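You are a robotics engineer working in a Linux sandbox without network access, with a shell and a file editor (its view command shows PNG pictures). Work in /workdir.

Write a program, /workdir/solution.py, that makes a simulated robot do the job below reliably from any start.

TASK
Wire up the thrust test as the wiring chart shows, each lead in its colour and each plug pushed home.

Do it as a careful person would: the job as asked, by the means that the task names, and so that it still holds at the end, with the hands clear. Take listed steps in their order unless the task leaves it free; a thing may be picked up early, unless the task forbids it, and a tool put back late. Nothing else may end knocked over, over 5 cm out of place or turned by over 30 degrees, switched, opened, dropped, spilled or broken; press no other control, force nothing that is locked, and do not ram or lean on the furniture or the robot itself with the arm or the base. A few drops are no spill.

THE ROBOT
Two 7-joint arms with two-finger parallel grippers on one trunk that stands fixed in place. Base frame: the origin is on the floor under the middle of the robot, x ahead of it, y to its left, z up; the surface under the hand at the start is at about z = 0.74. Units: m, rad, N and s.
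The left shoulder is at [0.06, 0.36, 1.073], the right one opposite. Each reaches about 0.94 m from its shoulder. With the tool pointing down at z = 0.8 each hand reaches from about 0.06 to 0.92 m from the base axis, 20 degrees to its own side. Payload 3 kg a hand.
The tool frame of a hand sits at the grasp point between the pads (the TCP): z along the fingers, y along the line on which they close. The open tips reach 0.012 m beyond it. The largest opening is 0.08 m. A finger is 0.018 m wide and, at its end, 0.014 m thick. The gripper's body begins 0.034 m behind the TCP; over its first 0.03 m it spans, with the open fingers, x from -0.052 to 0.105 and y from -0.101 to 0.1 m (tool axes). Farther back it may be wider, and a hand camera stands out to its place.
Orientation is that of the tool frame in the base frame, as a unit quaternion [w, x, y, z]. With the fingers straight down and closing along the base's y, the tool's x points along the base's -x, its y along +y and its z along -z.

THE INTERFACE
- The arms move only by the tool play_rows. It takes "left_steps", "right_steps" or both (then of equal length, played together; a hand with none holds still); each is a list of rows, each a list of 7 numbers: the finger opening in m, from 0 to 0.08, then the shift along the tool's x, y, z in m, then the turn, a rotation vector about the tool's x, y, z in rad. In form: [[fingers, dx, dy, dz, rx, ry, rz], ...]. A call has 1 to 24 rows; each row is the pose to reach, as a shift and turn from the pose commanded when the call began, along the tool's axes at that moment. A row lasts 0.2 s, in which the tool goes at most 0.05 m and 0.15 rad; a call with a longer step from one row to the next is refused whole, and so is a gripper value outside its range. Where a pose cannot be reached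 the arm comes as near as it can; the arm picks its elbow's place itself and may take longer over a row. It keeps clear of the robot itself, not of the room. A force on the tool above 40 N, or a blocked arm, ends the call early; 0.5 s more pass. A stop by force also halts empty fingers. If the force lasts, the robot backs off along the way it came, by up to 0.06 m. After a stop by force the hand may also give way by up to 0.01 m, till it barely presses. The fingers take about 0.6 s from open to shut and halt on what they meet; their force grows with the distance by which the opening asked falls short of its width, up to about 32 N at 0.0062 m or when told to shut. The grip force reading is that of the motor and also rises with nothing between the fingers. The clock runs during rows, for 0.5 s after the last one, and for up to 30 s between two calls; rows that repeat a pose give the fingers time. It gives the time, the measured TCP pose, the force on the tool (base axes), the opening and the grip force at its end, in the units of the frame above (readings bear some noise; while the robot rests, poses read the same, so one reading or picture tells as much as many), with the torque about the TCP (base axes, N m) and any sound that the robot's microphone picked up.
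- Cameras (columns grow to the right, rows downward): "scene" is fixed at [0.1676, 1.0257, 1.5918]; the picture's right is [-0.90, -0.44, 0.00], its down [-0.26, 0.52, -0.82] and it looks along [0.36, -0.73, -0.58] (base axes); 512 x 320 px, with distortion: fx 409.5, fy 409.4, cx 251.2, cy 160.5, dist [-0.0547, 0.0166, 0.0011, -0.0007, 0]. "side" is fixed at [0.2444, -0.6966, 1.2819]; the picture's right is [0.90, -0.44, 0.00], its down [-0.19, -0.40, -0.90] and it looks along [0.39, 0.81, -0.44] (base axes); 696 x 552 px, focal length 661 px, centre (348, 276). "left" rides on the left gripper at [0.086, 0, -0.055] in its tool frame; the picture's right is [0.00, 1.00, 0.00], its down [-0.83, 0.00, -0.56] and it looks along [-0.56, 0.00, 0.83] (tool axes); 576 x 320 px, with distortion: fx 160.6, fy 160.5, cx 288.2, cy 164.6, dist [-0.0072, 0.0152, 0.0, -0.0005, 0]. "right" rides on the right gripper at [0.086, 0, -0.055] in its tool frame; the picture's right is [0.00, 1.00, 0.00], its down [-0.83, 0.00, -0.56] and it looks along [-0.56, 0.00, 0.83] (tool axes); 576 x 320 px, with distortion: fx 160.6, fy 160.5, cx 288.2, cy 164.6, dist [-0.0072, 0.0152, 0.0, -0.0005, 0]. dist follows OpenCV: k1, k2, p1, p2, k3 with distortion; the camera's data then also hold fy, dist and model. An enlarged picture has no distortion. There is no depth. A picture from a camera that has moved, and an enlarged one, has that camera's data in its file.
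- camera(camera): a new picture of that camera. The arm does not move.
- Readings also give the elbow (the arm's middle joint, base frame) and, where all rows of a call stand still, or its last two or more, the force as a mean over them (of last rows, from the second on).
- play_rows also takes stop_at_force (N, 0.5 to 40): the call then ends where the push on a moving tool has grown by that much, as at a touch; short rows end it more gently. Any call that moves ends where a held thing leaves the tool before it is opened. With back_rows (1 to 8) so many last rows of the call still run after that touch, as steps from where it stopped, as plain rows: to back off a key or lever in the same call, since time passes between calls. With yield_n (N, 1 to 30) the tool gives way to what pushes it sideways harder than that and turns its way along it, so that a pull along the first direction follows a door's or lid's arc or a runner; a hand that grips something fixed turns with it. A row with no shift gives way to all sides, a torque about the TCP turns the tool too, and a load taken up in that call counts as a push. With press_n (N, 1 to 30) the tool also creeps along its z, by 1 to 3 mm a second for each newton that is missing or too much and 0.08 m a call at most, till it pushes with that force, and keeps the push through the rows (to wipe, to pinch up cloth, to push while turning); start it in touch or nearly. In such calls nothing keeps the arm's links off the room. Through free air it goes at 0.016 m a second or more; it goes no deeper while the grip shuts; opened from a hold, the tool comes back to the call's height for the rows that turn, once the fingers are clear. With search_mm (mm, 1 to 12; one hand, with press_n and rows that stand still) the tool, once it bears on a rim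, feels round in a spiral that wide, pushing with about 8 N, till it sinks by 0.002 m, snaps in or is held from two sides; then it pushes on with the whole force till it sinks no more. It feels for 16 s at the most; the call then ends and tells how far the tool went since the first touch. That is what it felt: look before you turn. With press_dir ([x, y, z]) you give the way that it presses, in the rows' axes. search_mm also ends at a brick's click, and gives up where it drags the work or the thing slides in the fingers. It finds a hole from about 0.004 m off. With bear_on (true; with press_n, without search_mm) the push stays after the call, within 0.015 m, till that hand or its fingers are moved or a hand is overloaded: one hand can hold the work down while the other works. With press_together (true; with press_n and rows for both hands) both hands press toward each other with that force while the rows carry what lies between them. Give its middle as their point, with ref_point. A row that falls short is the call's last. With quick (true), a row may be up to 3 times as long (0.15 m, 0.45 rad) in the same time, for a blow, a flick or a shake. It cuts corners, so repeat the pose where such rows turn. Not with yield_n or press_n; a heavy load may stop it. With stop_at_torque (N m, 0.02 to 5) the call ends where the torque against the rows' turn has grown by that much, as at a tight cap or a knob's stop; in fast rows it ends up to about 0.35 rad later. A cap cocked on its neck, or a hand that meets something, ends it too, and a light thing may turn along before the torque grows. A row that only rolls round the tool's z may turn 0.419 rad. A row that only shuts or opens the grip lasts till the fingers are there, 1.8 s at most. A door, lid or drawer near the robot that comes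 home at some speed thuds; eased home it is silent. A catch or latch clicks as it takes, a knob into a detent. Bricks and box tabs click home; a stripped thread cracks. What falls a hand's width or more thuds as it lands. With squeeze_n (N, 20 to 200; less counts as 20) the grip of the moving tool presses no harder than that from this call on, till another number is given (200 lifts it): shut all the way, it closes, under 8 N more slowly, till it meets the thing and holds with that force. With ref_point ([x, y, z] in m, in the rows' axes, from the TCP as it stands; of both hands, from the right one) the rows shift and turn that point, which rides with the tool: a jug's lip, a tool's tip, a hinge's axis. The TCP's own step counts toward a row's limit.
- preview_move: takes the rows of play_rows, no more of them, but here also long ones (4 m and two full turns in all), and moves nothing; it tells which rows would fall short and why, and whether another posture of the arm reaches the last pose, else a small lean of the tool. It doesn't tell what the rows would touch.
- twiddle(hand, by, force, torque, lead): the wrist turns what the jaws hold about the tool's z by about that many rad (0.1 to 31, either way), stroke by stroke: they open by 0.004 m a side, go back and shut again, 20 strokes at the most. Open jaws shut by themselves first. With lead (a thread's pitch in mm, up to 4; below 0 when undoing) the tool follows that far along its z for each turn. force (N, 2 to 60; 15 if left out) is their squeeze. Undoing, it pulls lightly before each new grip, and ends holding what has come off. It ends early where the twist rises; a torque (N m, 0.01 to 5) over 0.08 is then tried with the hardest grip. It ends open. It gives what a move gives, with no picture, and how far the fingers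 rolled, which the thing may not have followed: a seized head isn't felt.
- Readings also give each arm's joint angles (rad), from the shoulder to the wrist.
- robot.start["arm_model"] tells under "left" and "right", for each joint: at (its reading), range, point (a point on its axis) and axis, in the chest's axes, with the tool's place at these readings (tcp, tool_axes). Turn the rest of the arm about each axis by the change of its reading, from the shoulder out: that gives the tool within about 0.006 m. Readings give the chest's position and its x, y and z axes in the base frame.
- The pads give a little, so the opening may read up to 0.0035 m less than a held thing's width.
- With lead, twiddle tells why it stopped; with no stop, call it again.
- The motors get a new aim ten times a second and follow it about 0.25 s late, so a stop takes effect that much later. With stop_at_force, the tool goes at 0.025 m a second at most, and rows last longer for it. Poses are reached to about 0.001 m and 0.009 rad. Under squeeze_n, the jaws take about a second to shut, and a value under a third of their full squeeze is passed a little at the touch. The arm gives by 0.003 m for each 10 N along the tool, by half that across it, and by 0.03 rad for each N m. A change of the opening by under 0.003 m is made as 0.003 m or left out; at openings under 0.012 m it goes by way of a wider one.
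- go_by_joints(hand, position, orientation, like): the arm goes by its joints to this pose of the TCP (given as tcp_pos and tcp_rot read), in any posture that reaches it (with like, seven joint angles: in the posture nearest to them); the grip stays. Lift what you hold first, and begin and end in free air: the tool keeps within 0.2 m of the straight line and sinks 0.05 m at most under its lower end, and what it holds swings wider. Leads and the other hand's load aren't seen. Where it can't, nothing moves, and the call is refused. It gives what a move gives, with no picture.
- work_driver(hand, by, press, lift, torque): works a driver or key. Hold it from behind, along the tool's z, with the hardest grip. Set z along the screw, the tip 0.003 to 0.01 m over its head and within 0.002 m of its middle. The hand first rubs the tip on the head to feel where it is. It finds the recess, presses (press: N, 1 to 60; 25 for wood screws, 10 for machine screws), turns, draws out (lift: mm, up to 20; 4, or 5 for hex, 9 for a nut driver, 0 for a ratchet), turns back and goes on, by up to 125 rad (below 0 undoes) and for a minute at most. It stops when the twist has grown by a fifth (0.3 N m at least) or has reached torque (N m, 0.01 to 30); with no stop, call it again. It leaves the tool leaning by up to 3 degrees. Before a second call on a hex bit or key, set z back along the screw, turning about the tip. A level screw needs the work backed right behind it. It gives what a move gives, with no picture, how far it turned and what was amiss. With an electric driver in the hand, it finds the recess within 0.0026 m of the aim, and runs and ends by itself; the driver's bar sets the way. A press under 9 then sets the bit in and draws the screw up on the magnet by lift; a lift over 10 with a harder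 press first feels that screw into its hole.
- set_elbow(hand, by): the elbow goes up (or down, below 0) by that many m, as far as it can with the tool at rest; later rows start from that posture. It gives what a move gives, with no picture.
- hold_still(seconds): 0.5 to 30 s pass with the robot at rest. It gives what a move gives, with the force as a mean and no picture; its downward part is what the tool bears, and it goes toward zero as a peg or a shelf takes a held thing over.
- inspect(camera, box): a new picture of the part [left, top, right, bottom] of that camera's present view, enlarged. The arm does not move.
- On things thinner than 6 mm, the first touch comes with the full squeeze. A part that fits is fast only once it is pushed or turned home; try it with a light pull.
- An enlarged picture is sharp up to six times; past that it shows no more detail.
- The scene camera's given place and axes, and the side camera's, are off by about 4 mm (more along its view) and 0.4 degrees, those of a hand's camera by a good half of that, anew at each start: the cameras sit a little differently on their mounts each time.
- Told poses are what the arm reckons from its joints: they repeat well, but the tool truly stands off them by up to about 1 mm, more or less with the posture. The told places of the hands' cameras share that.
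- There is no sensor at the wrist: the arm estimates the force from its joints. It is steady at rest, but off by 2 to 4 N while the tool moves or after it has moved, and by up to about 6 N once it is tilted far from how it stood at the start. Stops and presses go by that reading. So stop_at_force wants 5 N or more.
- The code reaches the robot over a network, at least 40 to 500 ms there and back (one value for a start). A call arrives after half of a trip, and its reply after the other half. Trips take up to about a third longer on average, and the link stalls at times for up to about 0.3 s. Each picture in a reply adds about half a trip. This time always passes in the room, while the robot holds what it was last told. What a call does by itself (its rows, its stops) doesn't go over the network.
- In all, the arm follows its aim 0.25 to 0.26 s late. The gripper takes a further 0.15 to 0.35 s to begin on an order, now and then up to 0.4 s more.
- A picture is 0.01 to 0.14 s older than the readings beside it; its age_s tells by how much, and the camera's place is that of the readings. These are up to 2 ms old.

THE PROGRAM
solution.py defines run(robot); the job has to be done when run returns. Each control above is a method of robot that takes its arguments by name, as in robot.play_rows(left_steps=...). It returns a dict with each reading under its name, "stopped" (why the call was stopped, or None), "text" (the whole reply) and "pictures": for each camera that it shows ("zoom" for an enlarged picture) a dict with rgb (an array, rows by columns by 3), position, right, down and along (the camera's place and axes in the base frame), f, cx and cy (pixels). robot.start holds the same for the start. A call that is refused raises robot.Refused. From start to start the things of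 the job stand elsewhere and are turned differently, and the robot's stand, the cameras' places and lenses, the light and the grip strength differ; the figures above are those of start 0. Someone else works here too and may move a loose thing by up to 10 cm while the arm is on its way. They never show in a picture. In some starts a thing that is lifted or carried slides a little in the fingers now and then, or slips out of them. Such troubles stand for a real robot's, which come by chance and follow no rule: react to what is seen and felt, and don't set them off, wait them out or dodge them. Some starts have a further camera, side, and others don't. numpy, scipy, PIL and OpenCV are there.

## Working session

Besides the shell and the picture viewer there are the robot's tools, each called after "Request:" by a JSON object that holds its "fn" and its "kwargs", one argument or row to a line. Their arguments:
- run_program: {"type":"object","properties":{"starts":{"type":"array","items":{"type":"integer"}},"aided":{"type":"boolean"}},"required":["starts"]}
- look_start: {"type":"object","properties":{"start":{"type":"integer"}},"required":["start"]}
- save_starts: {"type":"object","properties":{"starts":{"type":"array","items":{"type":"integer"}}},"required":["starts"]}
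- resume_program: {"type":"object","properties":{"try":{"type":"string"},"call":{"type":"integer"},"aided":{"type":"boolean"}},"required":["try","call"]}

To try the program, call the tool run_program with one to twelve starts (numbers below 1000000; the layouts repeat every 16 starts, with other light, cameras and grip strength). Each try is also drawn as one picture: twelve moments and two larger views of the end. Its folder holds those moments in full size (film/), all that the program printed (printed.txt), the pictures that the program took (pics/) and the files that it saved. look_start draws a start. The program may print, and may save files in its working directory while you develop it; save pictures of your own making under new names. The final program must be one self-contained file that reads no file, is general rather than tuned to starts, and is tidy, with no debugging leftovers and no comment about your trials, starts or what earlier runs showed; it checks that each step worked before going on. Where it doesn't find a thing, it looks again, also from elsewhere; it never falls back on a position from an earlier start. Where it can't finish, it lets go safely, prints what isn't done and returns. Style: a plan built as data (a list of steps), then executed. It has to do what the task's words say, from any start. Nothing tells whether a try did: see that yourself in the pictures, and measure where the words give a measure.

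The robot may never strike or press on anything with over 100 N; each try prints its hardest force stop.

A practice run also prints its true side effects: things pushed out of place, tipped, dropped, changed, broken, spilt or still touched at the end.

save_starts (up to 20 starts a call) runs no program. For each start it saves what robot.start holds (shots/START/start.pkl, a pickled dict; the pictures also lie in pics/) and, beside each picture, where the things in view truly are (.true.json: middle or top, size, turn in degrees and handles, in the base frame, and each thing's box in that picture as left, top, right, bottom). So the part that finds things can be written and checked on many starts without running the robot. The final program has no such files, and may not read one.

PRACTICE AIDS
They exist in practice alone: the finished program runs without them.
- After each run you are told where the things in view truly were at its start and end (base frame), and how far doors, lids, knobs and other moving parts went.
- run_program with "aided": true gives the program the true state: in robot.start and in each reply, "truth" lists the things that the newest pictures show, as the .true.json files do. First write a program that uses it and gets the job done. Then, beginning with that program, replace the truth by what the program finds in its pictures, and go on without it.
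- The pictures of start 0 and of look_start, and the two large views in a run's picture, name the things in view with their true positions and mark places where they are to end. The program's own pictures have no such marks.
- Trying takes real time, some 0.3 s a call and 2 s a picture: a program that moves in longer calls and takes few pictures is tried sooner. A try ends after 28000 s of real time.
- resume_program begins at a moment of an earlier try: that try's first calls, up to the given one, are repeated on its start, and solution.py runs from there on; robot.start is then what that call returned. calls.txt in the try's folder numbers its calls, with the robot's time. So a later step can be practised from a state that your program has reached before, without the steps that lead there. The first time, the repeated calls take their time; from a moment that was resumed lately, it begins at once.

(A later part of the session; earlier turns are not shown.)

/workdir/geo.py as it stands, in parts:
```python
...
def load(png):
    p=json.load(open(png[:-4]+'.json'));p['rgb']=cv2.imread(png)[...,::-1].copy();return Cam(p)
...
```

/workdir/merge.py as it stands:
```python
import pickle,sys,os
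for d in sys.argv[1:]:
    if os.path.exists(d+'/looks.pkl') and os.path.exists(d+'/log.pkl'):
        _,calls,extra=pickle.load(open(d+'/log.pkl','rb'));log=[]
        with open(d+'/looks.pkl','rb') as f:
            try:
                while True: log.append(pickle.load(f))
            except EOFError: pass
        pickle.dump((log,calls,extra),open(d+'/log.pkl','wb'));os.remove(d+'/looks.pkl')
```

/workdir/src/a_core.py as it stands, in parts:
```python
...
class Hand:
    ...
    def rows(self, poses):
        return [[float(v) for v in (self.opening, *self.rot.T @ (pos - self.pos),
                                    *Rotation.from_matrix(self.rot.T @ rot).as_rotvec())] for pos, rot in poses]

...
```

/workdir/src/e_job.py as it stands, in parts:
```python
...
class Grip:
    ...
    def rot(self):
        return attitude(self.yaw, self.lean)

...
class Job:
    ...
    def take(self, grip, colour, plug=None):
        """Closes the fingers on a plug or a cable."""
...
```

Request:
{"fn": "run_program", "kwargs": {
  "starts": [68,47,37,49,58,61],
  "aided": true
}}

```text
start 68: the program ran to its end; ended at 1613 s after 802 calls; force stops 0; side effects: none; picture: runs/020_start68/film.png
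truly, at the start (base frame, m): black lead middle [0.629, 0.33, 0.743]; black plug middle [0.724, 0.349, 0.746], turned -94.0 degrees; black plug middle [0.72, 0.298, 0.746], turned -94.0 degrees; green lead middle [0.597, 0.189, 0.742]; green plug middle [0.688, 0.245, 0.746], turned -73.0 degrees; green plug middle [0.704, 0.195, 0.746], turned -73.0 degrees; red lead middle [0.664, 0.104, 0.743]; red plug middle [0.761, 0.112, 0.746], turned -101.0 degrees; red plug middle [0.751, 0.061, 0.746], turned -101.0 degrees; yellow lead middle [0.641, -0.009, 0.742]; yellow plug middle [0.742, 0.007, 0.746], turned -96.0 degrees; yellow plug middle [0.736, -0.045, 0.746], turned -96.0 degrees; white lead middle [0.627, -0.122, 0.743]; white plug middle [0.735, -0.087, 0.746], turned -81.0 degrees; white plug middle [0.741, -0.133, 0.746], turned -92.0 degrees; blue lead middle [0.611, -0.142, 0.745]
truly, at the end (base frame, m): black lead middle [0.713, 0.218, 0.761]; black plug middle [0.8, 0.283, 0.78], turned -90.0 degrees; black plug middle [0.8, 0.159, 0.78], turned -90.0 degrees; green lead middle [0.726, -0.055, 0.768]; green plug middle [0.8, 0.073, 0.78], turned -90.0 degrees; green plug middle [0.8, -0.172, 0.78], turned -90.0 degrees; red lead middle [0.713, 0.269, 0.762]; red plug middle [0.8, 0.326, 0.78], turned -90.0 degrees; red plug middle [0.8, 0.202, 0.78], turned -90.0 degrees; yellow lead middle [0.721, 0.011, 0.762]; yellow plug middle [0.8, 0.116, 0.78], turned -90.0 degrees; yellow plug middle [0.8, -0.086, 0.78], turned -90.0 degrees; white lead middle [0.723, -0.155, 0.764]; white plug middle [0.798, -0.013, 0.78], turned -90.0 degrees; white plug middle [0.798, -0.298, 0.78], turned -90.0 degrees; blue lead middle [0.72, -0.042, 0.763]
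149 lines; 1 retries; [802 1613s] All plugs are home.

start 47: the program ran to its end; ended at 1562 s after 790 calls; force stops 0; side effects: none; picture: runs/020_start47/film.png
truly, at the start (base frame, m): black lead middle [0.639, 0.312, 0.743]; black plug middle [0.723, 0.36, 0.746], turned -75.0 degrees; black plug middle [0.736, 0.31, 0.746], turned -75.0 degrees; green lead middle [0.571, 0.251, 0.742]; green plug middle [0.677, 0.264, 0.746], turned -97.0 degrees; green plug middle [0.671, 0.213, 0.746], turned -97.0 degrees; red lead middle [0.67, 0.118, 0.743]; red plug middle [0.758, 0.159, 0.746], turned -81.0 degrees; red plug middle [0.767, 0.107, 0.746], turned -81.0 degrees; yellow lead middle [0.57, 0.011, 0.742]; yellow plug middle [0.667, 0.045, 0.746], turned -86.0 degrees; yellow plug middle [0.671, -0.007, 0.746], turned -86.0 degrees; white lead middle [0.628, -0.101, 0.742]; white plug middle [0.734, -0.058, 0.746], turned -81.0 degrees; white plug middle [0.742, -0.11, 0.746], turned -81.0 degrees; blue lead middle [0.662, -0.159, 0.744]
truly, at the end (base frame, m): black lead middle [0.713, 0.267, 0.761]; black plug middle [0.8, 0.333, 0.78], turned -90.0 degrees; black plug middle [0.8, 0.209, 0.78], turned -90.0 degrees; green lead middle [0.727, -0.006, 0.768]; green plug middle [0.8, 0.123, 0.78], turned -90.0 degrees; green plug middle [0.8, -0.122, 0.78], turned -90.0 degrees; red lead middle [0.713, 0.318, 0.762]; red plug middle [0.8, 0.376, 0.78], turned -90.0 degrees; red plug middle [0.8, 0.252, 0.78], turned -90.0 degrees; yellow lead middle [0.72, 0.062, 0.762]; yellow plug middle [0.8, 0.166, 0.78], turned -90.0 degrees; yellow plug middle [0.8, -0.036, 0.78], turned -90.0 degrees; white lead middle [0.721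, -0.105, 0.767]; white plug middle [0.798, 0.037, 0.78], turned -89.0 degrees; white plug middle [0.798, -0.249, 0.78], turned -90.0 degrees; blue lead middle [0.725, 0.007, 0.8]
147 lines; 0 retries; [790 1562s] All plugs are home.

start 37: the program ran to its end; ended at 1465 s after 791 calls; force stops 1, the hardest at 40 N; side effects: none; picture: runs/020_start37/film.png
truly, at the start (base frame, m): black lead middle [0.573, 0.358, 0.743]; black plug middle [0.669, 0.372, 0.746], turned -97.0 degrees; black plug middle [0.663, 0.321, 0.746], turned -97.0 degrees; green lead middle [0.574, 0.211, 0.742]; green plug middle [0.67, 0.259, 0.746], turned -77.0 degrees; green plug middle [0.682, 0.208, 0.746], turned -77.0 degrees; red lead middle [0.657, 0.177, 0.744]; red plug middle [0.755, 0.197, 0.746], turned -104.0 degrees; red plug middle [0.742, 0.147, 0.746], turned -104.0 degrees; yellow lead middle [0.615, 0.001, 0.742]; yellow plug middle [0.706, 0.054, 0.746], turned -70.0 degrees; yellow plug middle [0.715, 0.004, 0.746], turned -74.0 degrees; white lead middle [0.621, -0.072, 0.742]; white plug middle [0.731, -0.04, 0.746], turned -84.0 degrees; white plug middle [0.735, -0.091, 0.746], turned -87.0 degrees; blue lead middle [0.607, -0.136, 0.744]
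truly, at the end (base frame, m): black lead middle [0.713, 0.268, 0.761]; black plug middle [0.8, 0.334, 0.78], turned -90.0 degrees; black plug middle [0.8, 0.21, 0.78], turned -90.0 degrees; green lead middle [0.725, -0.005, 0.767]; green plug middle [0.8, 0.123, 0.78], turned -90.0 degrees; green plug middle [0.8, -0.121, 0.78], turned -90.0 degrees; red lead middle [0.714, 0.311, 0.764]; red plug middle [0.8, 0.376, 0.78], turned -90.0 degrees; red plug middle [0.8, 0.252, 0.78], turned -90.0 degrees; yellow lead middle [0.72, 0.062, 0.761]; yellow plug middle [0.8, 0.166, 0.78], turned -90.0 degrees; yellow plug middle [0.8, -0.035, 0.78], turned -90.0 degrees; white lead middle [0.721, -0.106, 0.765]; white plug middle [0.798, 0.037, 0.78], turned -90.0 degrees; white plug middle [0.798, -0.248, 0.78], turned -91.0 degrees; blue lead middle [0.72, 0.009, 0.762]
146 lines; 0 retries; [791 1465s] All plugs are home.

start 49: the program ran to its end; ended at 1902 s after 982 calls; force stops 0; side effects: none; picture: runs/020_start49/film.png
truly, at the start (base frame, m): black lead middle [0.504, 0.344, 0.744]; black plug middle [0.567, 0.416, 0.746], turned -54.0 degrees; black plug middle [0.591, 0.384, 0.747], turned -50.0 degrees; green lead middle [0.532, 0.306, 0.744]; green plug middle [0.64, 0.306, 0.746], turned -103.0 degrees; green plug middle [0.625, 0.258, 0.746], turned -105.0 degrees; red lead middle [0.502, 0.194, 0.743]; red plug middle [0.6, 0.199, 0.746], turned -103.0 degrees; red plug middle [0.588, 0.148, 0.746], turned -103.0 degrees; yellow lead middle [0.636, 0.036, 0.746]; yellow plug middle [0.706, 0.104, 0.746], turned -54.0 degrees; yellow plug middle [0.737, 0.062, 0.746], turned -54.0 degrees; white lead middle [0.533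, 0.021, 0.742]; white plug middle [0.646, -0.002, 0.746], turned -114.0 degrees; white plug middle [0.624, -0.049, 0.746], turned -114.0 degrees; blue lead middle [0.636, -0.151, 0.743]
truly, at the end (base frame, m): black lead middle [0.668, 0.309, 0.761]; black plug middle [0.75, 0.383, 0.78], turned -90.0 degrees; black plug middle [0.75, 0.259, 0.78], turned -90.0 degrees; green lead middle [0.676, 0.054, 0.772]; green plug middle [0.75, -0.072, 0.78], turned 90.0 degrees; green plug middle [0.75, 0.173, 0.78], turned 90.0 degrees; red lead middle [0.663, 0.368, 0.762]; red plug middle [0.75, 0.426, 0.78], turned -90.0 degrees; red plug middle [0.75, 0.302, 0.78], turned -90.0 degrees; yellow lead middle [0.671, 0.115, 0.762]; yellow plug middle [0.75, 0.216, 0.78], turned -90.0 degrees; yellow plug middle [0.75, 0.014, 0.78], turned -90.0 degrees; white lead middle [0.672, -0.055, 0.763]; white plug middle [0.748, 0.087, 0.78], turned -89.0 degrees; white plug middle [0.748, -0.198, 0.78], turned -91.0 degrees; blue lead middle [0.667, 0.054, 0.763]
174 lines; 8 retries; [982 1902s] All plugs are home.

start 58: the program ran to its end; ended at 4433 s after 2222 calls; force stops 1, the hardest at 60 N; side effects: none; picture: runs/020_start58/film.png
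truly, at the start (base frame, m): black lead middle [0.6, 0.328, 0.743]; black plug middle [0.678, 0.386, 0.746], turned -69.0 degrees; black plug middle [0.697, 0.337, 0.746], turned -69.0 degrees; green lead middle [0.514, 0.206, 0.742]; green plug middle [0.601, 0.269, 0.746], turned -68.0 degrees; green plug middle [0.62, 0.221, 0.746], turned -68.0 degrees; red lead middle [0.555, 0.116, 0.743]; red plug middle [0.644, 0.156, 0.746], turned -80.0 degrees; red plug middle [0.644, 0.129, 0.747], turned -60.0 degrees; yellow lead middle [0.623, 0.064, 0.745]; yellow plug middle [0.722, 0.059, 0.746], turned -104.0 degrees; yellow plug middle [0.711, 0.008, 0.746], turned -111.0 degrees; white lead middle [0.523, -0.061, 0.742]; white plug middle [0.639, -0.04, 0.746], turned -85.0 degrees; white plug middle [0.628, -0.056, 0.746], turned -77.0 degrees; blue lead middle [0.572, -0.128, 0.743]
truly, at the end (base frame, m): black lead middle [0.663, 0.265, 0.765]; black plug middle [0.75, 0.334, 0.78], turned -90.0 degrees; black plug middle [0.75, 0.21, 0.78], turned -90.0 degrees; green lead middle [0.677, -0.003, 0.776]; green plug middle [0.75, 0.124, 0.78], turned -91.0 degrees; green plug middle [0.75, -0.121, 0.78], turned -90.0 degrees; red lead middle [0.664, 0.31, 0.769]; red plug middle [0.75, 0.253, 0.78], turned 90.0 degrees; red plug middle [0.75, 0.377, 0.78], turned 89.0 degrees; yellow lead middle [0.671, 0.063, 0.762]; yellow plug middle [0.75, 0.166, 0.78], turned -90.0 degrees; yellow plug middle [0.75, -0.035, 0.78], turned -90.0 degrees; white lead middle [0.673, -0.109, 0.762]; white plug middle [0.748, 0.037, 0.78], turned -89.0 degrees; white plug middle [0.748, -0.248, 0.78], turned -90.0 degrees; blue lead middle [0.667, 0.007, 0.772]
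496 lines; 33 retries; [2222 4433s] Not done: the grey plug is not home in stand LOAD.

start 61: the program ran to its end; ended at 1514 s after 750 calls; force stops 0; side effects: none; picture: runs/020_start61/film.png
truly, at the start (base frame, m): black lead middle [0.559, 0.425, 0.743]; black plug middle [0.631, 0.491, 0.746], turned -62.0 degrees; black plug middle [0.655, 0.445, 0.746], turned -62.0 degrees; green lead middle [0.542, 0.355, 0.742]; green plug middle [0.648, 0.365, 0.746], turned -99.0 degrees; green plug middle [0.64, 0.314, 0.746], turned -99.0 degrees; red lead middle [0.515, 0.261, 0.744]; red plug middle [0.613, 0.253, 0.747], turned -108.0 degrees; red plug middle [0.591, 0.203, 0.746], turned -112.0 degrees; yellow lead middle [0.623, 0.251, 0.742]; yellow plug middle [0.72, 0.222, 0.746], turned -123.0 degrees; yellow plug middle [0.694, 0.177, 0.746], turned -121.0 degrees; white lead middle [0.603, 0.031, 0.742]; white plug middle [0.714, 0.06, 0.746], turned -89.0 degrees; white plug middle [0.716, 0.008, 0.746], turned -89.0 degrees; blue lead middle [0.592, -0.109, 0.743]
truly, at the end (base frame, m): black lead middle [0.665, 0.363, 0.762]; black plug middle [0.75, 0.433, 0.78], turned -91.0 degrees; black plug middle [0.75, 0.309, 0.78], turned -90.0 degrees; green lead middle [0.676, 0.094, 0.768]; green plug middle [0.75, 0.223, 0.78], turned -90.0 degrees; green plug middle [0.75, -0.022, 0.78], turned -90.0 degrees; red lead middle [0.663, 0.419, 0.762]; red plug middle [0.75, 0.476, 0.78], turned -90.0 degrees; red plug middle [0.75, 0.352, 0.78], turned -90.0 degrees; yellow lead middle [0.67, 0.167, 0.76]; yellow plug middle [0.75, 0.266, 0.78], turned -90.0 degrees; yellow plug middle [0.75, 0.064, 0.78], turned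 -90.0 degrees; white lead middle [0.673, -0.005, 0.762]; white plug middle [0.748, 0.137, 0.78], turned -90.0 degrees; white plug middle [0.748, -0.149, 0.78], turned -90.0 degrees; blue lead middle [0.668, 0.104, 0.76]
140 lines; 0 retries; [750 1514s] All plugs are home.
```

```bash
cd /workdir && python3 merge.py runs/020_* ; for d in runs/020_start{68,47,37,49,61}; do echo == $d; grep -E "untangle|lay out|lane|Setback|rearrange" $d/notes.txt | cut -c1-130; done
```

```text
== runs/020_start68
[214 364s]    rearrange behind 0.017 clutter 0 cost 0.00 by [ 0.01   0.06  -0.009] turn 127 -> gap 0.140 left -0.338 yaw 0
[276 489s] white untangle behind 0.017 turn 0 right False [np.int64(0), np.int64(4)]
[284 503s]    lay out white from -0.08 length 0.356 [ 0.1   0.33 -0.01  0.22 -0.24]
[284 503s]    lane -0.04
[284 503s]    lane -0.12
[322 616s]    rearrange behind 0.027 clutter 11 cost 0.33 by [ 0.01  -0.042 -0.008] turn 21 -> gap 0.160 left -0.195 yaw 0
[329 629s] Setback: the hand met something on its way down to the white lead.
[336 637s]    rearrange behind 0.006 clutter 1 cost 0.14 by [ 0.014 -0.023 -0.007] turn 83 -> gap 0.160 left -0.195 yaw 0
[428 816s]    rearrange behind 0.017 clutter 0 cost 0.01 by [ 0.054  0.083 -0.004] turn -108 -> gap 0.100 left 0.101 yaw 0
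[511 1006s]    rearrange behind 0.017 clutter 0 cost 0.02 by [ 0.027  0.057 -0.006] turn 148 -> gap 0.160 left -0.105 yaw 0
[704 1454s]    rearrange behind 0.017 clutter 0 cost 0.02 by [-0.002 -0.035 -0.005] turn -135 -> gap 0.160 left 0.058 yaw 0
== runs/020_start47
[189 314s] grey untangle behind 0.017 turn 0 right False [np.int64(0), np.int64(5)]
[197 328s]    lay out grey from -0.36 length 0.280 [ 0.09  0.29 -0.02  0.2  -0.23 -0.13]
[197 328s]    lane -0.32
[197 328s]    lane -0.36
[210 380s] grey untangle behind 0.017 turn 0 right True [np.int64(0), np.int64(0)]
[218 394s]    lay out grey from -0.33 length 0.280 [ 0.09  0.29 -0.02  0.2  -0.26 -0.13]
[218 394s]    lane -0.30
[218 394s]    lane -0.36
[257 500s]    rearrange behind -0.012 clutter 9 cost 0.47 by [-0.022  0.104 -0.001] turn 131 -> gap 0.220 left -0.297 yaw 0
[400 810s]    rearrange behind 0.017 clutter 0 cost 0.05 by [ 0.058  0.016 -0.004] turn -106 -> gap 0.100 left 0.021 yaw 0
[453 913s]    rearrange behind -0.012 clutter 22 cost 0.68 by [ 0.004  0.149 -0.004] turn -137 -> gap 0.160 left -0.065 yaw 0
[501 1015s]    rearrange behind 0.017 clutter 0 cost 0.05 by [-0.034  0.062 -0.006] turn 131 -> gap 0.180 left -0.104 yaw 0
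[692 1421s]    rearrange behind 0.017 clutter 0 cost 0.03 by [ 0.007 -0.029 -0.007] turn -138 -> gap 0.160 left 0.058 yaw 0
== runs/020_start37
[189 297s] grey untangle behind 0.017 turn 0 right False [np.int64(0), np.int64(2)]
[197 310s]    lay out grey from -0.31 length 0.284 [ 0.11  0.3  -0.01  0.19 -0.22 -0.11]
[197 310s]    lane -0.28
[197 310s]    lane -0.36
[235 407s]    rearrange behind 0.017 clutter 0 cost 0.00 by [ 0.038  0.027 -0.005] turn 122 -> gap 0.120 left -0.337 yaw 0
[396 710s]    rearrange behind 0.017 clutter 0 cost 0.04 by [ 0.04   0.021 -0.003] turn -111 -> gap 0.120 left 0.040 yaw 0
[477 876s]    rearrange behind -0.012 clutter 0 cost 0.22 by [-0.021  0.104 -0.008] turn 125 -> gap 0.180 left -0.104 yaw 0
[581 1092s]    rearrange behind -0.012 clutter 1 cost 0.20 by [ 0.022  0.2   -0.005] turn 31 -> gap 0.140 left 0.331 yaw 0
[693 1330s]    rearrange behind 0.017 clutter 0 cost 0.02 by [ 0.002 -0.028 -0.007] turn -137 -> gap 0.160 left 0.057 yaw 0
== runs/020_start49
[194 316s]    rearrange behind 0.017 clutter 0 cost 0.00 by [ 0.026  0.074 -0.006] turn 134 -> gap 0.120 left -0.337 yaw 0
[337 593s]    rearrange behind 0.017 clutter 0 cost 0.06 by [ 0.027 -0.012 -0.006] turn -119 -> gap 0.140 left 0.001 yaw 0
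[442 811s] black untangle behind 0.017 turn 0 left False [np.int64(5), np.int64(6)]
[450 826s]    lay out black from 0.29 length 0.276 [0.08 0.19]
[450 826s]    lane 0.32
[450 826s]    lane 0.34
[463 879s]    rearrange behind -0.012 clutter 0 cost 0.18 by [ 0.026 -0.165 -0.012] turn -9 -> gap 0.140 left 0.144 yaw 0
[508 972s]    rearrange behind -0.012 clutter 44 cost 1.17 by [-0.006 -0.13  -0.003] turn -143 -> gap 0.220 left 0.248 yaw 0
[617 1196s]    rearrange behind 0.114 clutter 0 cost 1.19 by [-0.127  0.028 -0.003] turn 36 -> gap 0.235 left 0.282 yaw -40
[633 1230s]    rearrange behind -0.012 clutter 0 cost 0.47 by [ 0.125 -0.433 -0.006] turn 69 -> gap 0.120 left -0.167 yaw 0
[670 1316s] Setback: the green plug sits askew in the fingers.
[692 1357s] Setback: the green plug sits askew in the fingers.
[714 1399s] Setback: the green plug sits askew in the fingers.
[736 1441s] Setback: the green plug sits askew in the fingers.
[757 1478s] Setback: the green plug did not get to its socket.
[779 1519s] Setback: the green plug sits askew in the fingers.
[801 1560s] Setback: the green plug sits askew in the fingers.
[823 1602s] Setback: the green plug sits askew in the fingers.
[835 1623s] green untangle behind 0.017 turn 0 left False [np.int64(7), np.int64(7)]
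[844 1641s]    lay out green from -0.19 length 0.320 []
[844 1641s]    lane -0.16
[844 1641s]    lane -0.04
[882 1751s]    rearrange behind 0.017 clutter 0 cost 0.06 by [ 0.004 -0.075 -0.008] turn 131 -> gap 0.180 left -0.127 yaw 0
== runs/020_start61
[224 407s]    rearrange behind 0.017 clutter 0 cost 0.01 by [-0.003  0.064 -0.006] turn 123 -> gap 0.140 left -0.317 yaw 0
[301 565s]    rearrange behind 0.017 clutter 0 cost 0.07 by [ 0.04  -0.008 -0.009] turn 90 -> gap 0.120 left -0.154 yaw 0
[360 684s] yellow untangle behind 0.006 turn 0 left False [np.int64(0), np.int64(4)]
[368 699s]    lay out yellow from 0.09 length 0.300 [ 0.05  0.32  0.2  -0.23]
[368 699s]    lane 0.12
[368 699s]    lane -0.08
[517 1069s]    rearrange behind 0.017 clutter 0 cost 0.00 by [ 0.015 -0.055 -0.005] turn -127 -> gap 0.140 left 0.288 yaw 0
[652 1366s]    rearrange behind 0.017 clutter 0 cost 0.06 by [-0.011 -0.048 -0.007] turn -138 -> gap 0.180 left 0.038 yaw 0
```

```bash
cd /workdir && grep -vE "close|  pale|lean|touch" runs/020_start58/notes.txt | cut -c1-125 | head -150
```

```text
[75 96s] grey pull back 0.110 aside 0.013 at 37 of 70, best 37
[91 126s] blue pull back 0.075 aside -0.070 at 33 of 70, best 33
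[113 166s] white pull back 0.038 aside 0.070 at 39 of 70, best 39
[129 200s] yellow pull back 0.131 aside -0.049 at 40 of 75, best 38
[146 234s] red pull back 0.049 aside 0.053 at 37 of 70, best 37
[168 276s] black pull back 0.100 aside 0.044 at 37 of 69, best 37
[185 311s] grey -> 11: gap 0.222 left -0.287 yaw -19 z 0.745 clutter 126.0966796875
[185 311s]    rearrange behind -0.012 clutter 0 cost 0.19 by [ 0.123  0.038 -0.007] turn 28 -> gap 0.100 left -0.251 yaw -1
[192 324s] Setback: the hand met something on its way down to the grey lead.
[205 343s] grey -> 13: gap 0.222 left -0.286 yaw -19 z 0.746 clutter 119.362060546875
[205 343s]    rearrange behind 0.006 clutter 8 cost 0.23 by [ 0.121 -0.054 -0.006] turn 27 -> gap 0.100 left -0.337 yaw -1
[212 357s] Setback: the hand met something on its way down to the grey lead.
[225 375s] grey -> 13: gap 0.222 left -0.287 yaw -19 z 0.746 clutter 108.0
[225 375s]    rearrange behind 0.017 clutter 11 cost 0.21 by [ 0.101 -0.057 -0.006] turn 28 -> gap 0.120 left -0.337 yaw -1
[232 391s] Setback: the hand met something on its way down to the grey lead.
[245 411s] grey -> 13: gap 0.222 left -0.287 yaw -19 z 0.746 clutter 108.0
[245 411s]    rearrange behind 0.027 clutter 10 cost 0.26 by [ 0.1   -0.06  -0.007] turn 28 -> gap 0.120 left -0.337 yaw -1
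[252 425s] Setback: the hand met something on its way down to the grey lead.
[265 443s] grey -> 13: gap 0.222 left -0.286 yaw -18 z 0.746 clutter 105.97412109375
[265 443s]    rearrange behind -0.012 clutter 0 cost 0.77 by [ 0.122 -0.049 -0.005] turn 27 -> gap 0.100 left -0.337 yaw -1
[272 458s] Setback: the hand met something on its way down to the grey lead.
[285 475s] grey -> 13: gap 0.222 left -0.286 yaw -18 z 0.746 clutter 105.85546875
[285 475s]    rearrange behind 0.017 clutter 10 cost 0.81 by [ 0.12  -0.058 -0.006] turn 26 -> gap 0.100 left -0.337 yaw -1
[311 527s] grey -> 13: gap 0.104 left -0.343 yaw -26 z 0.745 clutter 0.0
[325 558s]    push -0.0 [-9.  1.  1.] snap False
[326 559s]    push -0.1 [-15.   0.   2.] snap False
[366 614s] grey -> 11: gap 0.210 left -0.395 yaw -105 z 0.746 clutter 29.25
[366 614s]    rearrange behind -0.012 clutter 4 cost 0.36 by [ 0.047  0.095 -0.005] turn 144 -> gap 0.180 left -0.311 yaw -1
[387 655s] grey -> 11: gap 0.209 left -0.295 yaw -58 z 0.745 clutter 135.0
[387 655s]    rearrange behind -0.012 clutter 0 cost 0.22 by [ 0.074 -0.007 -0.002] turn 88 -> gap 0.140 left -0.311 yaw -1
[394 668s] Setback: the hand met something on its way down to the grey lead.
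[401 676s] grey -> 11: gap 0.209 left -0.295 yaw -59 z 0.746 clutter 135.0
[401 676s]    rearrange behind -0.012 clutter 0 cost 0.83 by [ 0.075 -0.007 -0.004] turn 90 -> gap 0.140 left -0.311 yaw -1
[408 690s] Setback: the hand met something on its way down to the grey lead.
[415 698s] grey -> 11: gap 0.209 left -0.295 yaw -58 z 0.745 clutter 130.5
[415 698s]    rearrange behind -0.012 clutter 0 cost 1.43 by [ 0.074 -0.027 -0.004] turn 88 -> gap 0.140 left -0.331 yaw -1
[422 712s] Setback: the hand met something on its way down to the grey lead.
[429 722s] grey -> 11: gap 0.209 left -0.295 yaw -56 z 0.747 clutter 130.5
[429 722s]    rearrange behind 0.006 clutter 14 cost 1.59 by [ 0.066 -0.022 -0.006] turn 85 -> gap 0.140 left -0.311 yaw -1
[436 736s] Setback: the hand met something on its way down to the grey lead.
[455 763s] white -> 12: gap 0.209 left -0.294 yaw -58 z 0.747 clutter 209.25
[455 763s] white -> 7: gap 0.108 left -0.084 yaw 49 z 0.746 clutter 81.0
[455 763s]    rearrange behind 0.082 clutter 0 cost 1.20 by [-0.047  0.045 -0.003] turn 36 -> gap 0.222 left -0.235 yaw -22
[477 812s] white -> 12: gap 0.224 left -0.282 yaw -69 z 0.749 clutter 254.3291015625
[477 812s] white -> 7: gap 0.108 left -0.087 yaw 3 z 0.746 clutter 213.75
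[477 812s]    rearrange behind -0.012 clutter 0 cost 0.23 by [ 0.091 -0.022 -0.003] turn 105 -> gap 0.140 left -0.314 yaw -1
[497 854s] white -> 7: gap 0.109 left -0.085 yaw 50 z 0.747 clutter 162.006591796875
[497 854s]    rearrange behind 0.114 clutter 0 cost 1.20 by [-0.069  0.11  -0.003] turn -54 -> gap 0.187 left -0.069 yaw -4
[513 894s] white untangle behind 0.017 turn 0 right True [np.int64(0), np.int64(0)]
[521 909s]    lay out white from -0.07 length 0.360 [ 0.09  0.31  0.    0.19 -0.23 -0.28]
[521 909s]    lane -0.04
[521 909s]    lane -0.12
[534 971s] white untangle behind 0.017 turn 0 right True [np.int64(0), np.int64(0)]
[542 986s]    lay out white from -0.08 length 0.360 [ 0.09  0.31  0.01  0.19 -0.23 -0.28]
[542 986s]    lane -0.04
[542 986s]    lane -0.12
[555 1049s] white -> 7: gap 0.189 left -0.073 yaw 4 z 0.747 clutter 0.0
[570 1090s]    push 1.2 [-10.   1.   0.] snap False
[571 1092s]    push -1.1 [-26.   5.   3.] snap False
[575 1100s] Setback: the white lead is not plugged in yet.
[582 1111s] white -> 12: gap 0.173 left -0.159 yaw -56 z 0.747 clutter 0.0
[582 1111s]    rearrange behind 0.017 clutter 0 cost 0.07 by [ 0.066 -0.01  -0.007] turn 86 -> gap 0.100 left -0.154 yaw -1
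[589 1126s] Setback: the hand met something on its way down to the white lead.
[596 1134s] white -> 12: gap 0.173 left -0.159 yaw -58 z 0.747 clutter 0.123046875
[596 1134s]    rearrange behind 0.027 clutter 0 cost 0.14 by [ 0.061  0.001 -0.007] turn 88 -> gap 0.100 left -0.134 yaw -1
[603 1150s] Setback: the hand met something on its way down to the white lead.
[610 1160s] white -> 12: gap 0.173 left -0.159 yaw -58 z 0.747 clutter 0.0
[610 1160s]    rearrange behind 0.006 clutter 0 cost 0.15 by [ 0.051  0.019 -0.007] turn 88 -> gap 0.120 left -0.134 yaw -1
[617 1177s] Setback: the hand met something on its way down to the white lead.
[623 1186s]    seat pale out 0.2 share 0.97 [0.97, 0.69, 0.44, 0.25, 0.12]
[629 1207s]    lay out white from -0.07 length 0.360 [ 0.09  0.31  0.01  0.19 -0.23 -0.28]
[629 1207s]    lane -0.04
[629 1207s]    lane -0.12
[643 1272s] white -> 7: gap 0.185 left -0.079 yaw 1 z 0.749 clutter 0.0
[658 1314s]    push 5.7 [-3. -2. -1.]  True
[659 1317s]    push 0.2 [-17.   2.   5.] snap False
[660 1320s]    push -5.4 [-28.   6.   5.] snap False
[671 1339s] white -> 12: gap 0.183 left -0.169 yaw -58 z 0.748 clutter 0.0
[671 1339s]    rearrange behind 0.017 clutter 0 cost 0.07 by [ 0.076 -0.    -0.009] turn 88 -> gap 0.100 left -0.154 yaw -1
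[678 1354s] Setback: the hand met something on its way down to the white lead.
[685 1362s] white -> 12: gap 0.184 left -0.169 yaw -61 z 0.748 clutter 0.140625
[685 1362s]    rearrange behind 0.027 clutter 0 cost 0.13 by [ 0.07  -0.009 -0.007] turn 93 -> gap 0.100 left -0.154 yaw -1
[692 1377s] Setback: the hand met something on its way down to the white lead.
[699 1387s] white -> 12: gap 0.183 left -0.170 yaw -60 z 0.748 clutter 0.0
[699 1387s]    rearrange behind 0.006 clutter 0 cost 0.16 by [ 0.061  0.049 -0.008] turn 92 -> gap 0.120 left -0.114 yaw -1
[706 1402s] Setback: the hand met something on its way down to the white lead.
[713 1411s] white -> 12: gap 0.183 left -0.169 yaw -58 z 0.747 clutter 0.0
[713 1411s]    rearrange behind 0.017 clutter 0 cost 0.67 by [ 0.075 -0.    -0.008] turn 89 -> gap 0.100 left -0.154 yaw -1
[720 1426s] Setback: the hand met something on its way down to the white lead.
[727 1434s] white -> 12: gap 0.184 left -0.170 yaw -61 z 0.748 clutter 0.0
[727 1434s]    rearrange behind 0.050 clutter 0 cost 0.71 by [-0.032  0.056 -0.003] turn 0 -> gap 0.217 left -0.114 yaw -61
[743 1467s] white -> 12: gap 0.217 left -0.117 yaw -50 z 0.747 clutter 0.0
[743 1467s]    rearrange behind 0.017 clutter 0 cost 0.07 by [ 0.11  -0.052 -0.007] turn 77 -> gap 0.100 left -0.154 yaw -1
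[750 1481s] Setback: the hand met something on its way down to the white lead.
[769 1508s] yellow untangle behind 0.017 turn 0 left False [np.int64(0), np.int64(3)]
[778 1528s]    lay out yellow from -0.03 length 0.300 [ 0.09  0.31  0.19 -0.23 -0.11 -0.28]
[778 1528s]    lane 0.00
[778 1528s]    lane 0.00
[791 1581s] yellow untangle behind 0.017 turn 0 left True [np.int64(0), np.int64(0)]
[799 1595s]    lay out yellow from -0.02 length 0.300 [ 0.09  0.31  0.19 -0.23 -0.11 -0.28]
[799 1595s]    lane 0.02
[799 1595s]    lane 0.00
[812 1650s] yellow -> 8: gap 0.187 left -0.020 yaw -2 z 0.747 clutter 0.37353515625
[827 1691s]    push 3.8 [-16.  -3.   3.]  False
[828 1694s]    push -1.5 [-27.  -4.   6.] snap False
[838 1708s] yellow -> 4: gap 0.185 left 0.046 yaw 69 z 0.744 clutter 11.34228515625
[838 1708s]    rearrange behind 0.017 clutter 0 cost 0.08 by [ 0.013 -0.029 -0.004] turn -108 -> gap 0.160 left 0.001 yaw -1
[858 1746s] yellow -> 4: gap 0.157 left 0.004 yaw 9 z 0.745 clutter 0.0
[873 1787s]    search [ 4.4  0.4 -0.6] [-3. -2. -0.]  True
[874 1789s]    push 2.1 [-18.   1.   4.]  False
[875 1792s]    push -0.9 [-33.   4.   7.] snap False
[892 1819s] blue -> 6: gap 0.156 left -0.194 yaw 3 z 0.745 clutter 0.0
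[907 1878s]    search [ 5.6  0.9 -1.8] [-8.  3. -5.]  False
[908 1880s]    push 1.5 [-20.   4.  -2.] snap False
[909 1882s]    push -3.4 [-28.   6.  -2.] snap False
[920 1902s] blue -> 9: gap 0.189 left -0.189 yaw -103 z 0.745 clutter 0.072509765625
[920 1902s]    rearrange behind 0.017 clutter 0 cost 0.00 by [ 0.049  0.047 -0.005] turn 142 -> gap 0.120 left -0.125 yaw -1
[941 1946s] blue -> 9: gap 0.119 left -0.124 yaw -9 z 0.745 clutter 0.0
[955 1995s]    search [ 5.2  0.1 -4. ] [-5. -1.  0.]  False
[956 1998s]    push 1.5 [-17.  -3.  -2.]  False
[957 2000s]    push -1.8 [-27.  -5.   0.] snap False
[968 2018s] black -> 3: gap 0.157 left 0.283 yaw -1 z 0.745 clutter 0.0
[982 2055s]    push 2.4 [-18.   2.   4.]  False
[983 2057s]    push 0.1 [-33.   4.   9.] snap False
[993 2073s] black -> 1: gap 0.174 left 0.354 yaw 83 z 0.746 clutter 0.0
[993 2073s]    rearrange behind 0.017 clutter 0 cost 0.00 by [ 0.038 -0.05  -0.006] turn -124 -> gap 0.120 left 0.288 yaw -1
[1013 2112s] black -> 1: gap 0.120 left 0.286 yaw 5 z 0.745 clutter 0.0
[1027 2146s]    push 5.0 [-1.  0. -1.]  True
[1028 2149s]    push 1.0 [-20.   0.   4.] snap False
[1029 2152s]    push -3.8 [-32.   0.   5.] snap False
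[1045 2175s] red untangle behind 0.017 turn 0 left False [np.int64(0), np.int64(1)]
[1053 2190s]    lay out red from 0.07 length 0.280 [ 0.19 -0.11 -0.28]
[1053 2190s]    lane 0.10
[1053 2190s]    lane 0.34
[1066 2253s] red -> 2: gap 0.174 left 0.326 yaw -5 z 0.746 clutter 0.0
[1080 2290s]    search [ 5.   0.2 -0.5] [-2. -1. -0.]  True
[1081 2293s]    push 1.8 [-16.   1.   4.] snap False
[1082 2295s]    push -0.2 [-32.   1.   6.] snap False
[1092 2311s] red -> 0: gap 0.201 left 0.397 yaw 104 z 0.746 clutter 0.0
[1092 2311s]    rearrange behind 0.017 clutter 0 cost 0.00 by [ 0.058 -0.051 -0.006] turn -145 -> gap 0.120 left 0.331 yaw -1
[1113 2352s] red -> 0: gap 0.119 left 0.331 yaw 13 z 0.746 clutter 0.0
[1127 2386s]    push 3.4 [-2. -1. -1.]  True
[1128 2388s]    push -0.3 [-19.  -2.   2.] snap False
[1129 2391s]    push -3.8 [-30.  -2.   6.] snap False
[1145 2413s] green -> 10: gap 0.135 left 0.176 yaw 22 z 0.745 clutter 9.0
[1160 2463s]    push 2.5 [-15.  -2.   3.]  False
[1161 2466s]    push -1.5 [-26.  -3.   4.] snap False
[1172 2484s] green -> 5: gap 0.187 left 0.111 yaw 95 z 0.746 clutter 85.5
[1172 2484s]    rearrange behind 0.006 clutter 0 cost 0.23 by [-0.042 -0.146 -0.006] turn -136 -> gap 0.220 left -0.042 yaw -
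[1193 2530s] green -> 5: gap 0.215 left -0.036 yaw 8 z 0.746 clutter 0.0
```

```bash
cd /workdir && grep -E "  pale" runs/020_start58/notes.txt | head -12 | cut -c1-120; cat > t50.py <<'E'
# the descents of take(): how far above the aim did the hand end?
import pickle,sys,numpy as np,re
from scipy.spatial.transform import Rotation as R
for d in sys.argv[1:]:
    calls=pickle.load(open(d+'/log.pkl','rb'))[1]
    bad={int(m[1]) for l in open(d+'/notes.txt') for m in [re.match(r'\[(\d+) .*met something on its way down',l)] if m}
    for p,c in zip(calls,calls[1:]):
        if c['n'] in bad:
            side='left' if 'left_steps' in c['args'] else 'right';rows=c['args'][side+'_steps']
            w,x,y,z=p['reply'][side+'_tcp_rot'];rot=R.from_quat([x,y,z,w]).as_matrix()
            aim=np.array(p['reply'][side+'_tcp_pos'])+rot@rows[-1][1:4];r=c['reply']
            print(d[5:],c['n'],side,'open %.3f'%rows[0][0],'aim',aim.round(4),'off',((np.array(r[side+'_tcp_pos'])-aim)*1000).round(1),np.round(r[side+'_ft_force']),str(r['stopped'])[:60],'yaw %.0f'%np.degrees(np.arctan2(-rot[1,0],-rot[0,0])))
E
python3 t50.py runs/020_start58 runs/020_start68 runs/019_* runs/01[567]_start*[0-35-9] 2>&1 | head -70
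```

```text
[69 89s]    pale left [3.37 3.4 ]
[69 89s]    pale right [2.9  2.8  2.96]
[75 96s]    pale [ 0.01  0.05 -0.26] 2.86
[107 158s]    pale [0.08 0.08 0.11] 2.86
[113 166s]    pale [0.05 0.04 0.3 ] 2.86
[185 311s]    pale [ 0.    0.08 -0.29] 2.86
[199 332s]    pale [-0.02 -0.31  0.05 -0.3 ] 2.86
[205 343s]    pale [-0.03 -0.31  0.   -0.02] 2.86
[219 365s]    pale [-0.31 -0.03  0.04] 2.86
[225 375s]    pale [-0.01 -0.3  -0.3   0.02] 2.86
[239 402s]    pale [-0.04 -0.3   0.01] 2.86
[245 411s]    pale [-0.01 -0.3   0.02] 2.86
020_start58 192 right open 0.012 aim [ 0.5466 -0.2403  0.7576] off [-0.  -0.2 -0.2] [ 1.  1. -0.] None yaw -19
020_start58 212 right open 0.020 aim [ 0.5285 -0.2346  0.7577] off [ 0.2 -0.1  0.2] [0. 2. 1.] None yaw -19
020_start58 232 right open 0.020 aim [ 0.5196 -0.2314  0.7577] off [-0.2 -0.2 -0.1] [ 0. -0. -1.] None yaw 161
020_start58 252 right open 0.020 aim [ 0.5087 -0.227   0.7577] off [-0.4 -0.1 -0.1] [ 0.  1. -0.] None yaw -19
020_start58 272 right open 0.012 aim [ 0.5463 -0.2401  0.7581] off [-0.1 -0.4  0.3] [ 2. -1. -0.] None yaw -19
020_start58 394 right open 0.012 aim [ 0.5538 -0.2551  0.7579] off [-0.2 -0.4  0.1] [ 1. -0. -1.] None yaw -60
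020_start58 408 right open 0.012 aim [ 0.5535 -0.2552  0.7579] off [-0.4 -0.1 -0.3] [ 0. -0.  0.] None yaw -60
020_start58 422 right open 0.012 aim [ 0.5538 -0.2552  0.7579] off [-0.2  0.3 -0.2] [ 2. -1. -1.] None yaw 119
020_start58 436 right open 0.020 aim [ 0.5446 -0.2385  0.7568] off [ 0.3 -0.6  5.2] [-0. -1.  0.] stopped in row 5 (right hand): the force on the tool changed yaw -60
020_start58 589 right open 0.020 aim [ 0.576  -0.0948  0.7581] off [ 0.2 -0.2 -0. ] [ 2. -1. -1.] None yaw -56
020_start58 603 right open 0.020 aim [ 0.571  -0.0877  0.7569] off [0.7 0.5 0.8] [ 0. -1. -0.] None yaw 123
020_start58 617 right open 0.020 aim [ 0.5833 -0.106   0.7581] off [ 0.2  0.5 -0.3] [ 0. -1.  1.] None yaw 124
020_start58 678 right open 0.020 aim [ 0.567  -0.1053  0.7571] off [-0.1  0.6  0.8] [ 1.  1. -1.] None yaw -58
020_start58 692 right open 0.020 aim [ 0.5629 -0.0976  0.7572] off [0.  0.  0.4] [ 3.  0. -1.] None yaw 121
020_start58 706 right open 0.020 aim [ 0.5732 -0.1142  0.7571] off [-0.7 -0.1  0.4] [-0. -0. -0.] None yaw -59
020_start58 720 right open 0.020 aim [ 0.5672 -0.1048  0.757 ] off [-0.1  0.1  0.6] [ 0. -0. -1.] None yaw -59
020_start58 750 right open 0.020 aim [ 0.5318 -0.0525  0.758 ] off [-0.2 -0.7 -0.3] [ 0.  0. -1.] None yaw -49
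020_start58 1577 right open 0.020 aim [ 0.5328 -0.2102  0.757 ] off [0.4 0.1 0.6] [ 2.  0. -1.] None yaw -78
020_start58 1693 right open 0.020 aim [ 0.628  -0.2977  0.7578] off [ 0.1 -0.1  6. ] [ 2. -0.  1.] stopped in row 5 (right hand): the force on the tool changed yaw 166
020_start58 1915 right open 0.020 aim [ 0.6306 -0.3094  0.7575] off [-0.8 -0.3  0.2] [3. 0. 0.] None yaw 179
020_start58 1929 right open 0.020 aim [ 0.6395 -0.3101  0.7569] off [0.5 0.3 0.5] [ 1. -1. -0.] None yaw 178
020_start58 1943 right open 0.020 aim [ 0.6199 -0.3093  0.7574] off [-0.6 -0.4  0.4] [ 1. -1. -0.] None yaw 179
020_start58 1957 right open 0.012 aim [ 0.6007 -0.3086  0.7571] off [ 0.3 -0.2  0.3] [ 1. -0. -1.] None yaw 179
020_start68 329 right open 0.020 aim [ 0.6123 -0.155   0.7569] off [-0.5 -0.4  0.8] [-1. -2.  3.] None yaw -15
019_start45 375 left open 0.012 aim [0.6054 0.1751 0.7568] off [ 0.7 -0.1  1. ] [ 0. -0.  5.] None yaw -31
019_start52 330 right open 0.012 aim [ 0.721  -0.1378  0.758 ] off [-0.2 -0.1 -0.3] [-0.  1. -0.] None yaw -4
019_start52 364 right open 0.020 aim [ 0.6441 -0.2045  0.7569] off [-0.2 -0.3  0.8] [0. 1. 0.] None yaw -26
015_start10 449 right open 0.020 aim [0.5796 0.0979 0.7566] off [0.  0.5 5.6] [1. 2. 1.] stopped in row 5 (right hand): the force on the tool changed yaw 40
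015_start13 341 left open 0.012 aim [0.6123 0.1776 0.7565] off [ 0.6 -0.3  0.9] [-0.  0.  4.] None yaw 150
015_start13 355 left open 0.012 aim [0.6059 0.1673 0.7558] off [0.6 0.2 2.4] [ 0. -0.  6.] None yaw -56
015_start13 369 left open 0.012 aim [0.6029 0.1645 0.7564] off [ 0.6 -1.   2.1] [-1.  1.  2.] stopped in row 5 (left hand): the force on the tool changed  yaw -70
015_start13 383 left open 0.012 aim [0.6033 0.1633 0.7553] off [ 0.5 -0.   3. ] [ 1. -0.  6.] None yaw -71
015_start15 180 right open 0.020 aim [ 0.601  -0.2194  0.7569] off [-0.8  0.1  3.6] [-0. -1.  1.] stopped in row 5 (right hand): the force on the tool changed yaw 170
015_start15 233 right open 0.012 aim [ 0.6235 -0.2155  0.757 ] off [0.3 0.1 0.4] [-0. -1.  1.] None yaw 59
015_start20 419 right open 0.015 aim [ 0.6713 -0.1063  0.7519] off [0.3 0.1 4.9] [0. 1. 3.] stopped in row 5 (right hand): the force on the tool changed yaw 4
015_start20 429 right open 0.015 aim [ 0.667 -0.108  0.752] off [1.  0.6 6.7] [0. 1. 3.] stopped in row 5 (right hand): the force on the tool changed yaw 8
016_start19 462 right open 0.020 aim [ 0.6329 -0.1206  0.7568] off [-0.8 -0.5  0.6] [-1. -0. -0.] None yaw 85
016_start22 723 left open 0.015 aim [0.6134 0.0285 0.7525] off [-0.1 -0.2  4. ] [-0. -2.  0.] stopped in row 5 (left hand): the force on the tool changed  yaw -92
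016_start22 733 left open 0.015 aim [0.615  0.0304 0.7514] off [0.6 0.  5. ] [-2. -3. -1.] stopped in row 5 (left hand): the force on the tool changed  yaw -91
016_start22 743 left open 0.015 aim [0.6153 0.0236 0.7523] off [0.  0.2 3.8] [-1. -2.  2.] stopped in row 5 (left hand): the force on the tool changed  yaw -91
016_start22 807 left open 0.015 aim [0.6134 0.0272 0.7524] off [0.2 0.1 3.8] [-0. -2.  2.] stopped in row 5 (left hand): the force on the tool changed  yaw -92
016_start22 817 left open 0.015 aim [0.6136 0.0216 0.7526] off [-0.3  0.2  3. ] [-2.  0.  7.] None yaw -89
016_start22 827 left open 0.015 aim [0.6122 0.0211 0.7515] off [ 0.7 -0.4  4.7] [ 1. -0.  2.] stopped in row 5 (left hand): the force on the tool changed  yaw -87
016_start22 837 left open 0.015 aim [0.6134 0.0194 0.7519] off [-0.1  0.1  4.4] [-0. -2.  2.] stopped in row 5 (left hand): the force on the tool changed  yaw -88
016_start22 847 left open 0.015 aim [0.613  0.0301 0.7519] off [-0.2 -0.7  4.3] [-1. -1.  1.] stopped in row 5 (left hand): the force on the tool changed  yaw -94
016_start22 857 left open 0.015 aim [0.6123 0.0202 0.7518] off [ 0.9 -0.3  4.3] [ 0. -2.  3.] stopped in row 5 (left hand): the force on the tool changed  yaw -89
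016_start22 921 left open 0.015 aim [0.6132 0.0305 0.7516] off [1.  0.2 4.2] [-3. -0.  9.] None yaw -90
016_start22 931 left open 0.015 aim [0.6117 0.0205 0.7522] off [ 0.9 -0.3  3.8] [-2. -1.  3.] stopped in row 5 (left hand): the force on the tool changed  yaw -90
016_start22 941 left open 0.015 aim [0.6132 0.0312 0.7522] off [ 0.3 -0.2  4. ] [-2. -1.  3.] stopped in row 5 (left hand): the force on the tool changed  yaw -92
016_start22 951 left open 0.015 aim [0.6124 0.0212 0.7514] off [0.3 0.1 4.8] [-2. -2.  2.] stopped in row 5 (left hand): the force on the tool changed  yaw -88
016_start22 961 left open 0.015 aim [0.6132 0.0206 0.7522] off [ 0.6 -0.8  3.9] [ 0. -3.  3.] stopped in row 5 (left hand): the force on the tool changed  yaw -87
016_start25 203 right open 0.015 aim [ 0.5999 -0.3367  0.7518] off [-0.1  0.1  8.9] [ 2. -1. -2.] stopped in row 4 (right hand): the force on the tool changed yaw 92
016_start26 108 right open 0.015 aim [ 0.4566 -0.0585  0.7514] off [-0.1  0.3  4.6] [ 1. -1.  3.] stopped in row 5 (right hand): the force on the tool changed yaw 84
016_start26 747 right open 0.020 aim [0.5779 0.1726 0.757 ] off [-0.  -0.5  0.4] [ 2. -1. -0.] None yaw 102
016_start28 312 right open 0.020 aim [ 0.5809 -0.1087  0.7571] off [0.1 0.  0.4] [-1.  1.  1.] None yaw 116
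017_start31 186 right open 0.020 aim [ 0.6026 -0.2197  0.7574] off [ 0.3 -0.3  0.5] [ 1. -2.  4.] None yaw 173
017_start31 265 right open 0.012 aim [ 0.6283 -0.2089  0.7566] off [ 1.5 -0.4  7.5] [ 2. -0.  3.] stopped in row 5 (right hand): the force on the tool changed yaw 60
017_start31 311 right open 0.012 aim [ 0.6718 -0.3314  0.7566] off [ 1.2 -0.3  6.9] [ 0. -1.  3.] stopped in row 5 (right hand): the force on the tool changed yaw 36
017_start31 325 right open 0.012 aim [ 0.6744 -0.332   0.7575] off [ 1.9 -0.9  2.3] [ 4. -3.  7.] None yaw 33
017_start31 624 right open 0.012 aim [ 0.6941 -0.2458  0.7571] off [0.8 0.1 1.7] [ 3. -1.  6.] None yaw -32
017_start36 280 right open 0.023 aim [ 0.6246 -0.0756  0.7546] off [ 1.2 -0.5  4.5] [-1.  0.  2.] stopped in row 5 (right hand): the force on the tool changed yaw 12
017_start36 506 right open 0.015 aim [ 0.6685 -0.1978  0.7519] off [ 1.1 -0.3  5.1] [-2.  1.  4.] stopped in row 5 (right hand): the force on the tool changed yaw -96
017_start36 878 right open 0.020 aim [0.6124 0.0144 0.7573] off [-0.1 -0.2  0.3] [-0. -0.  1.] None yaw 89
```

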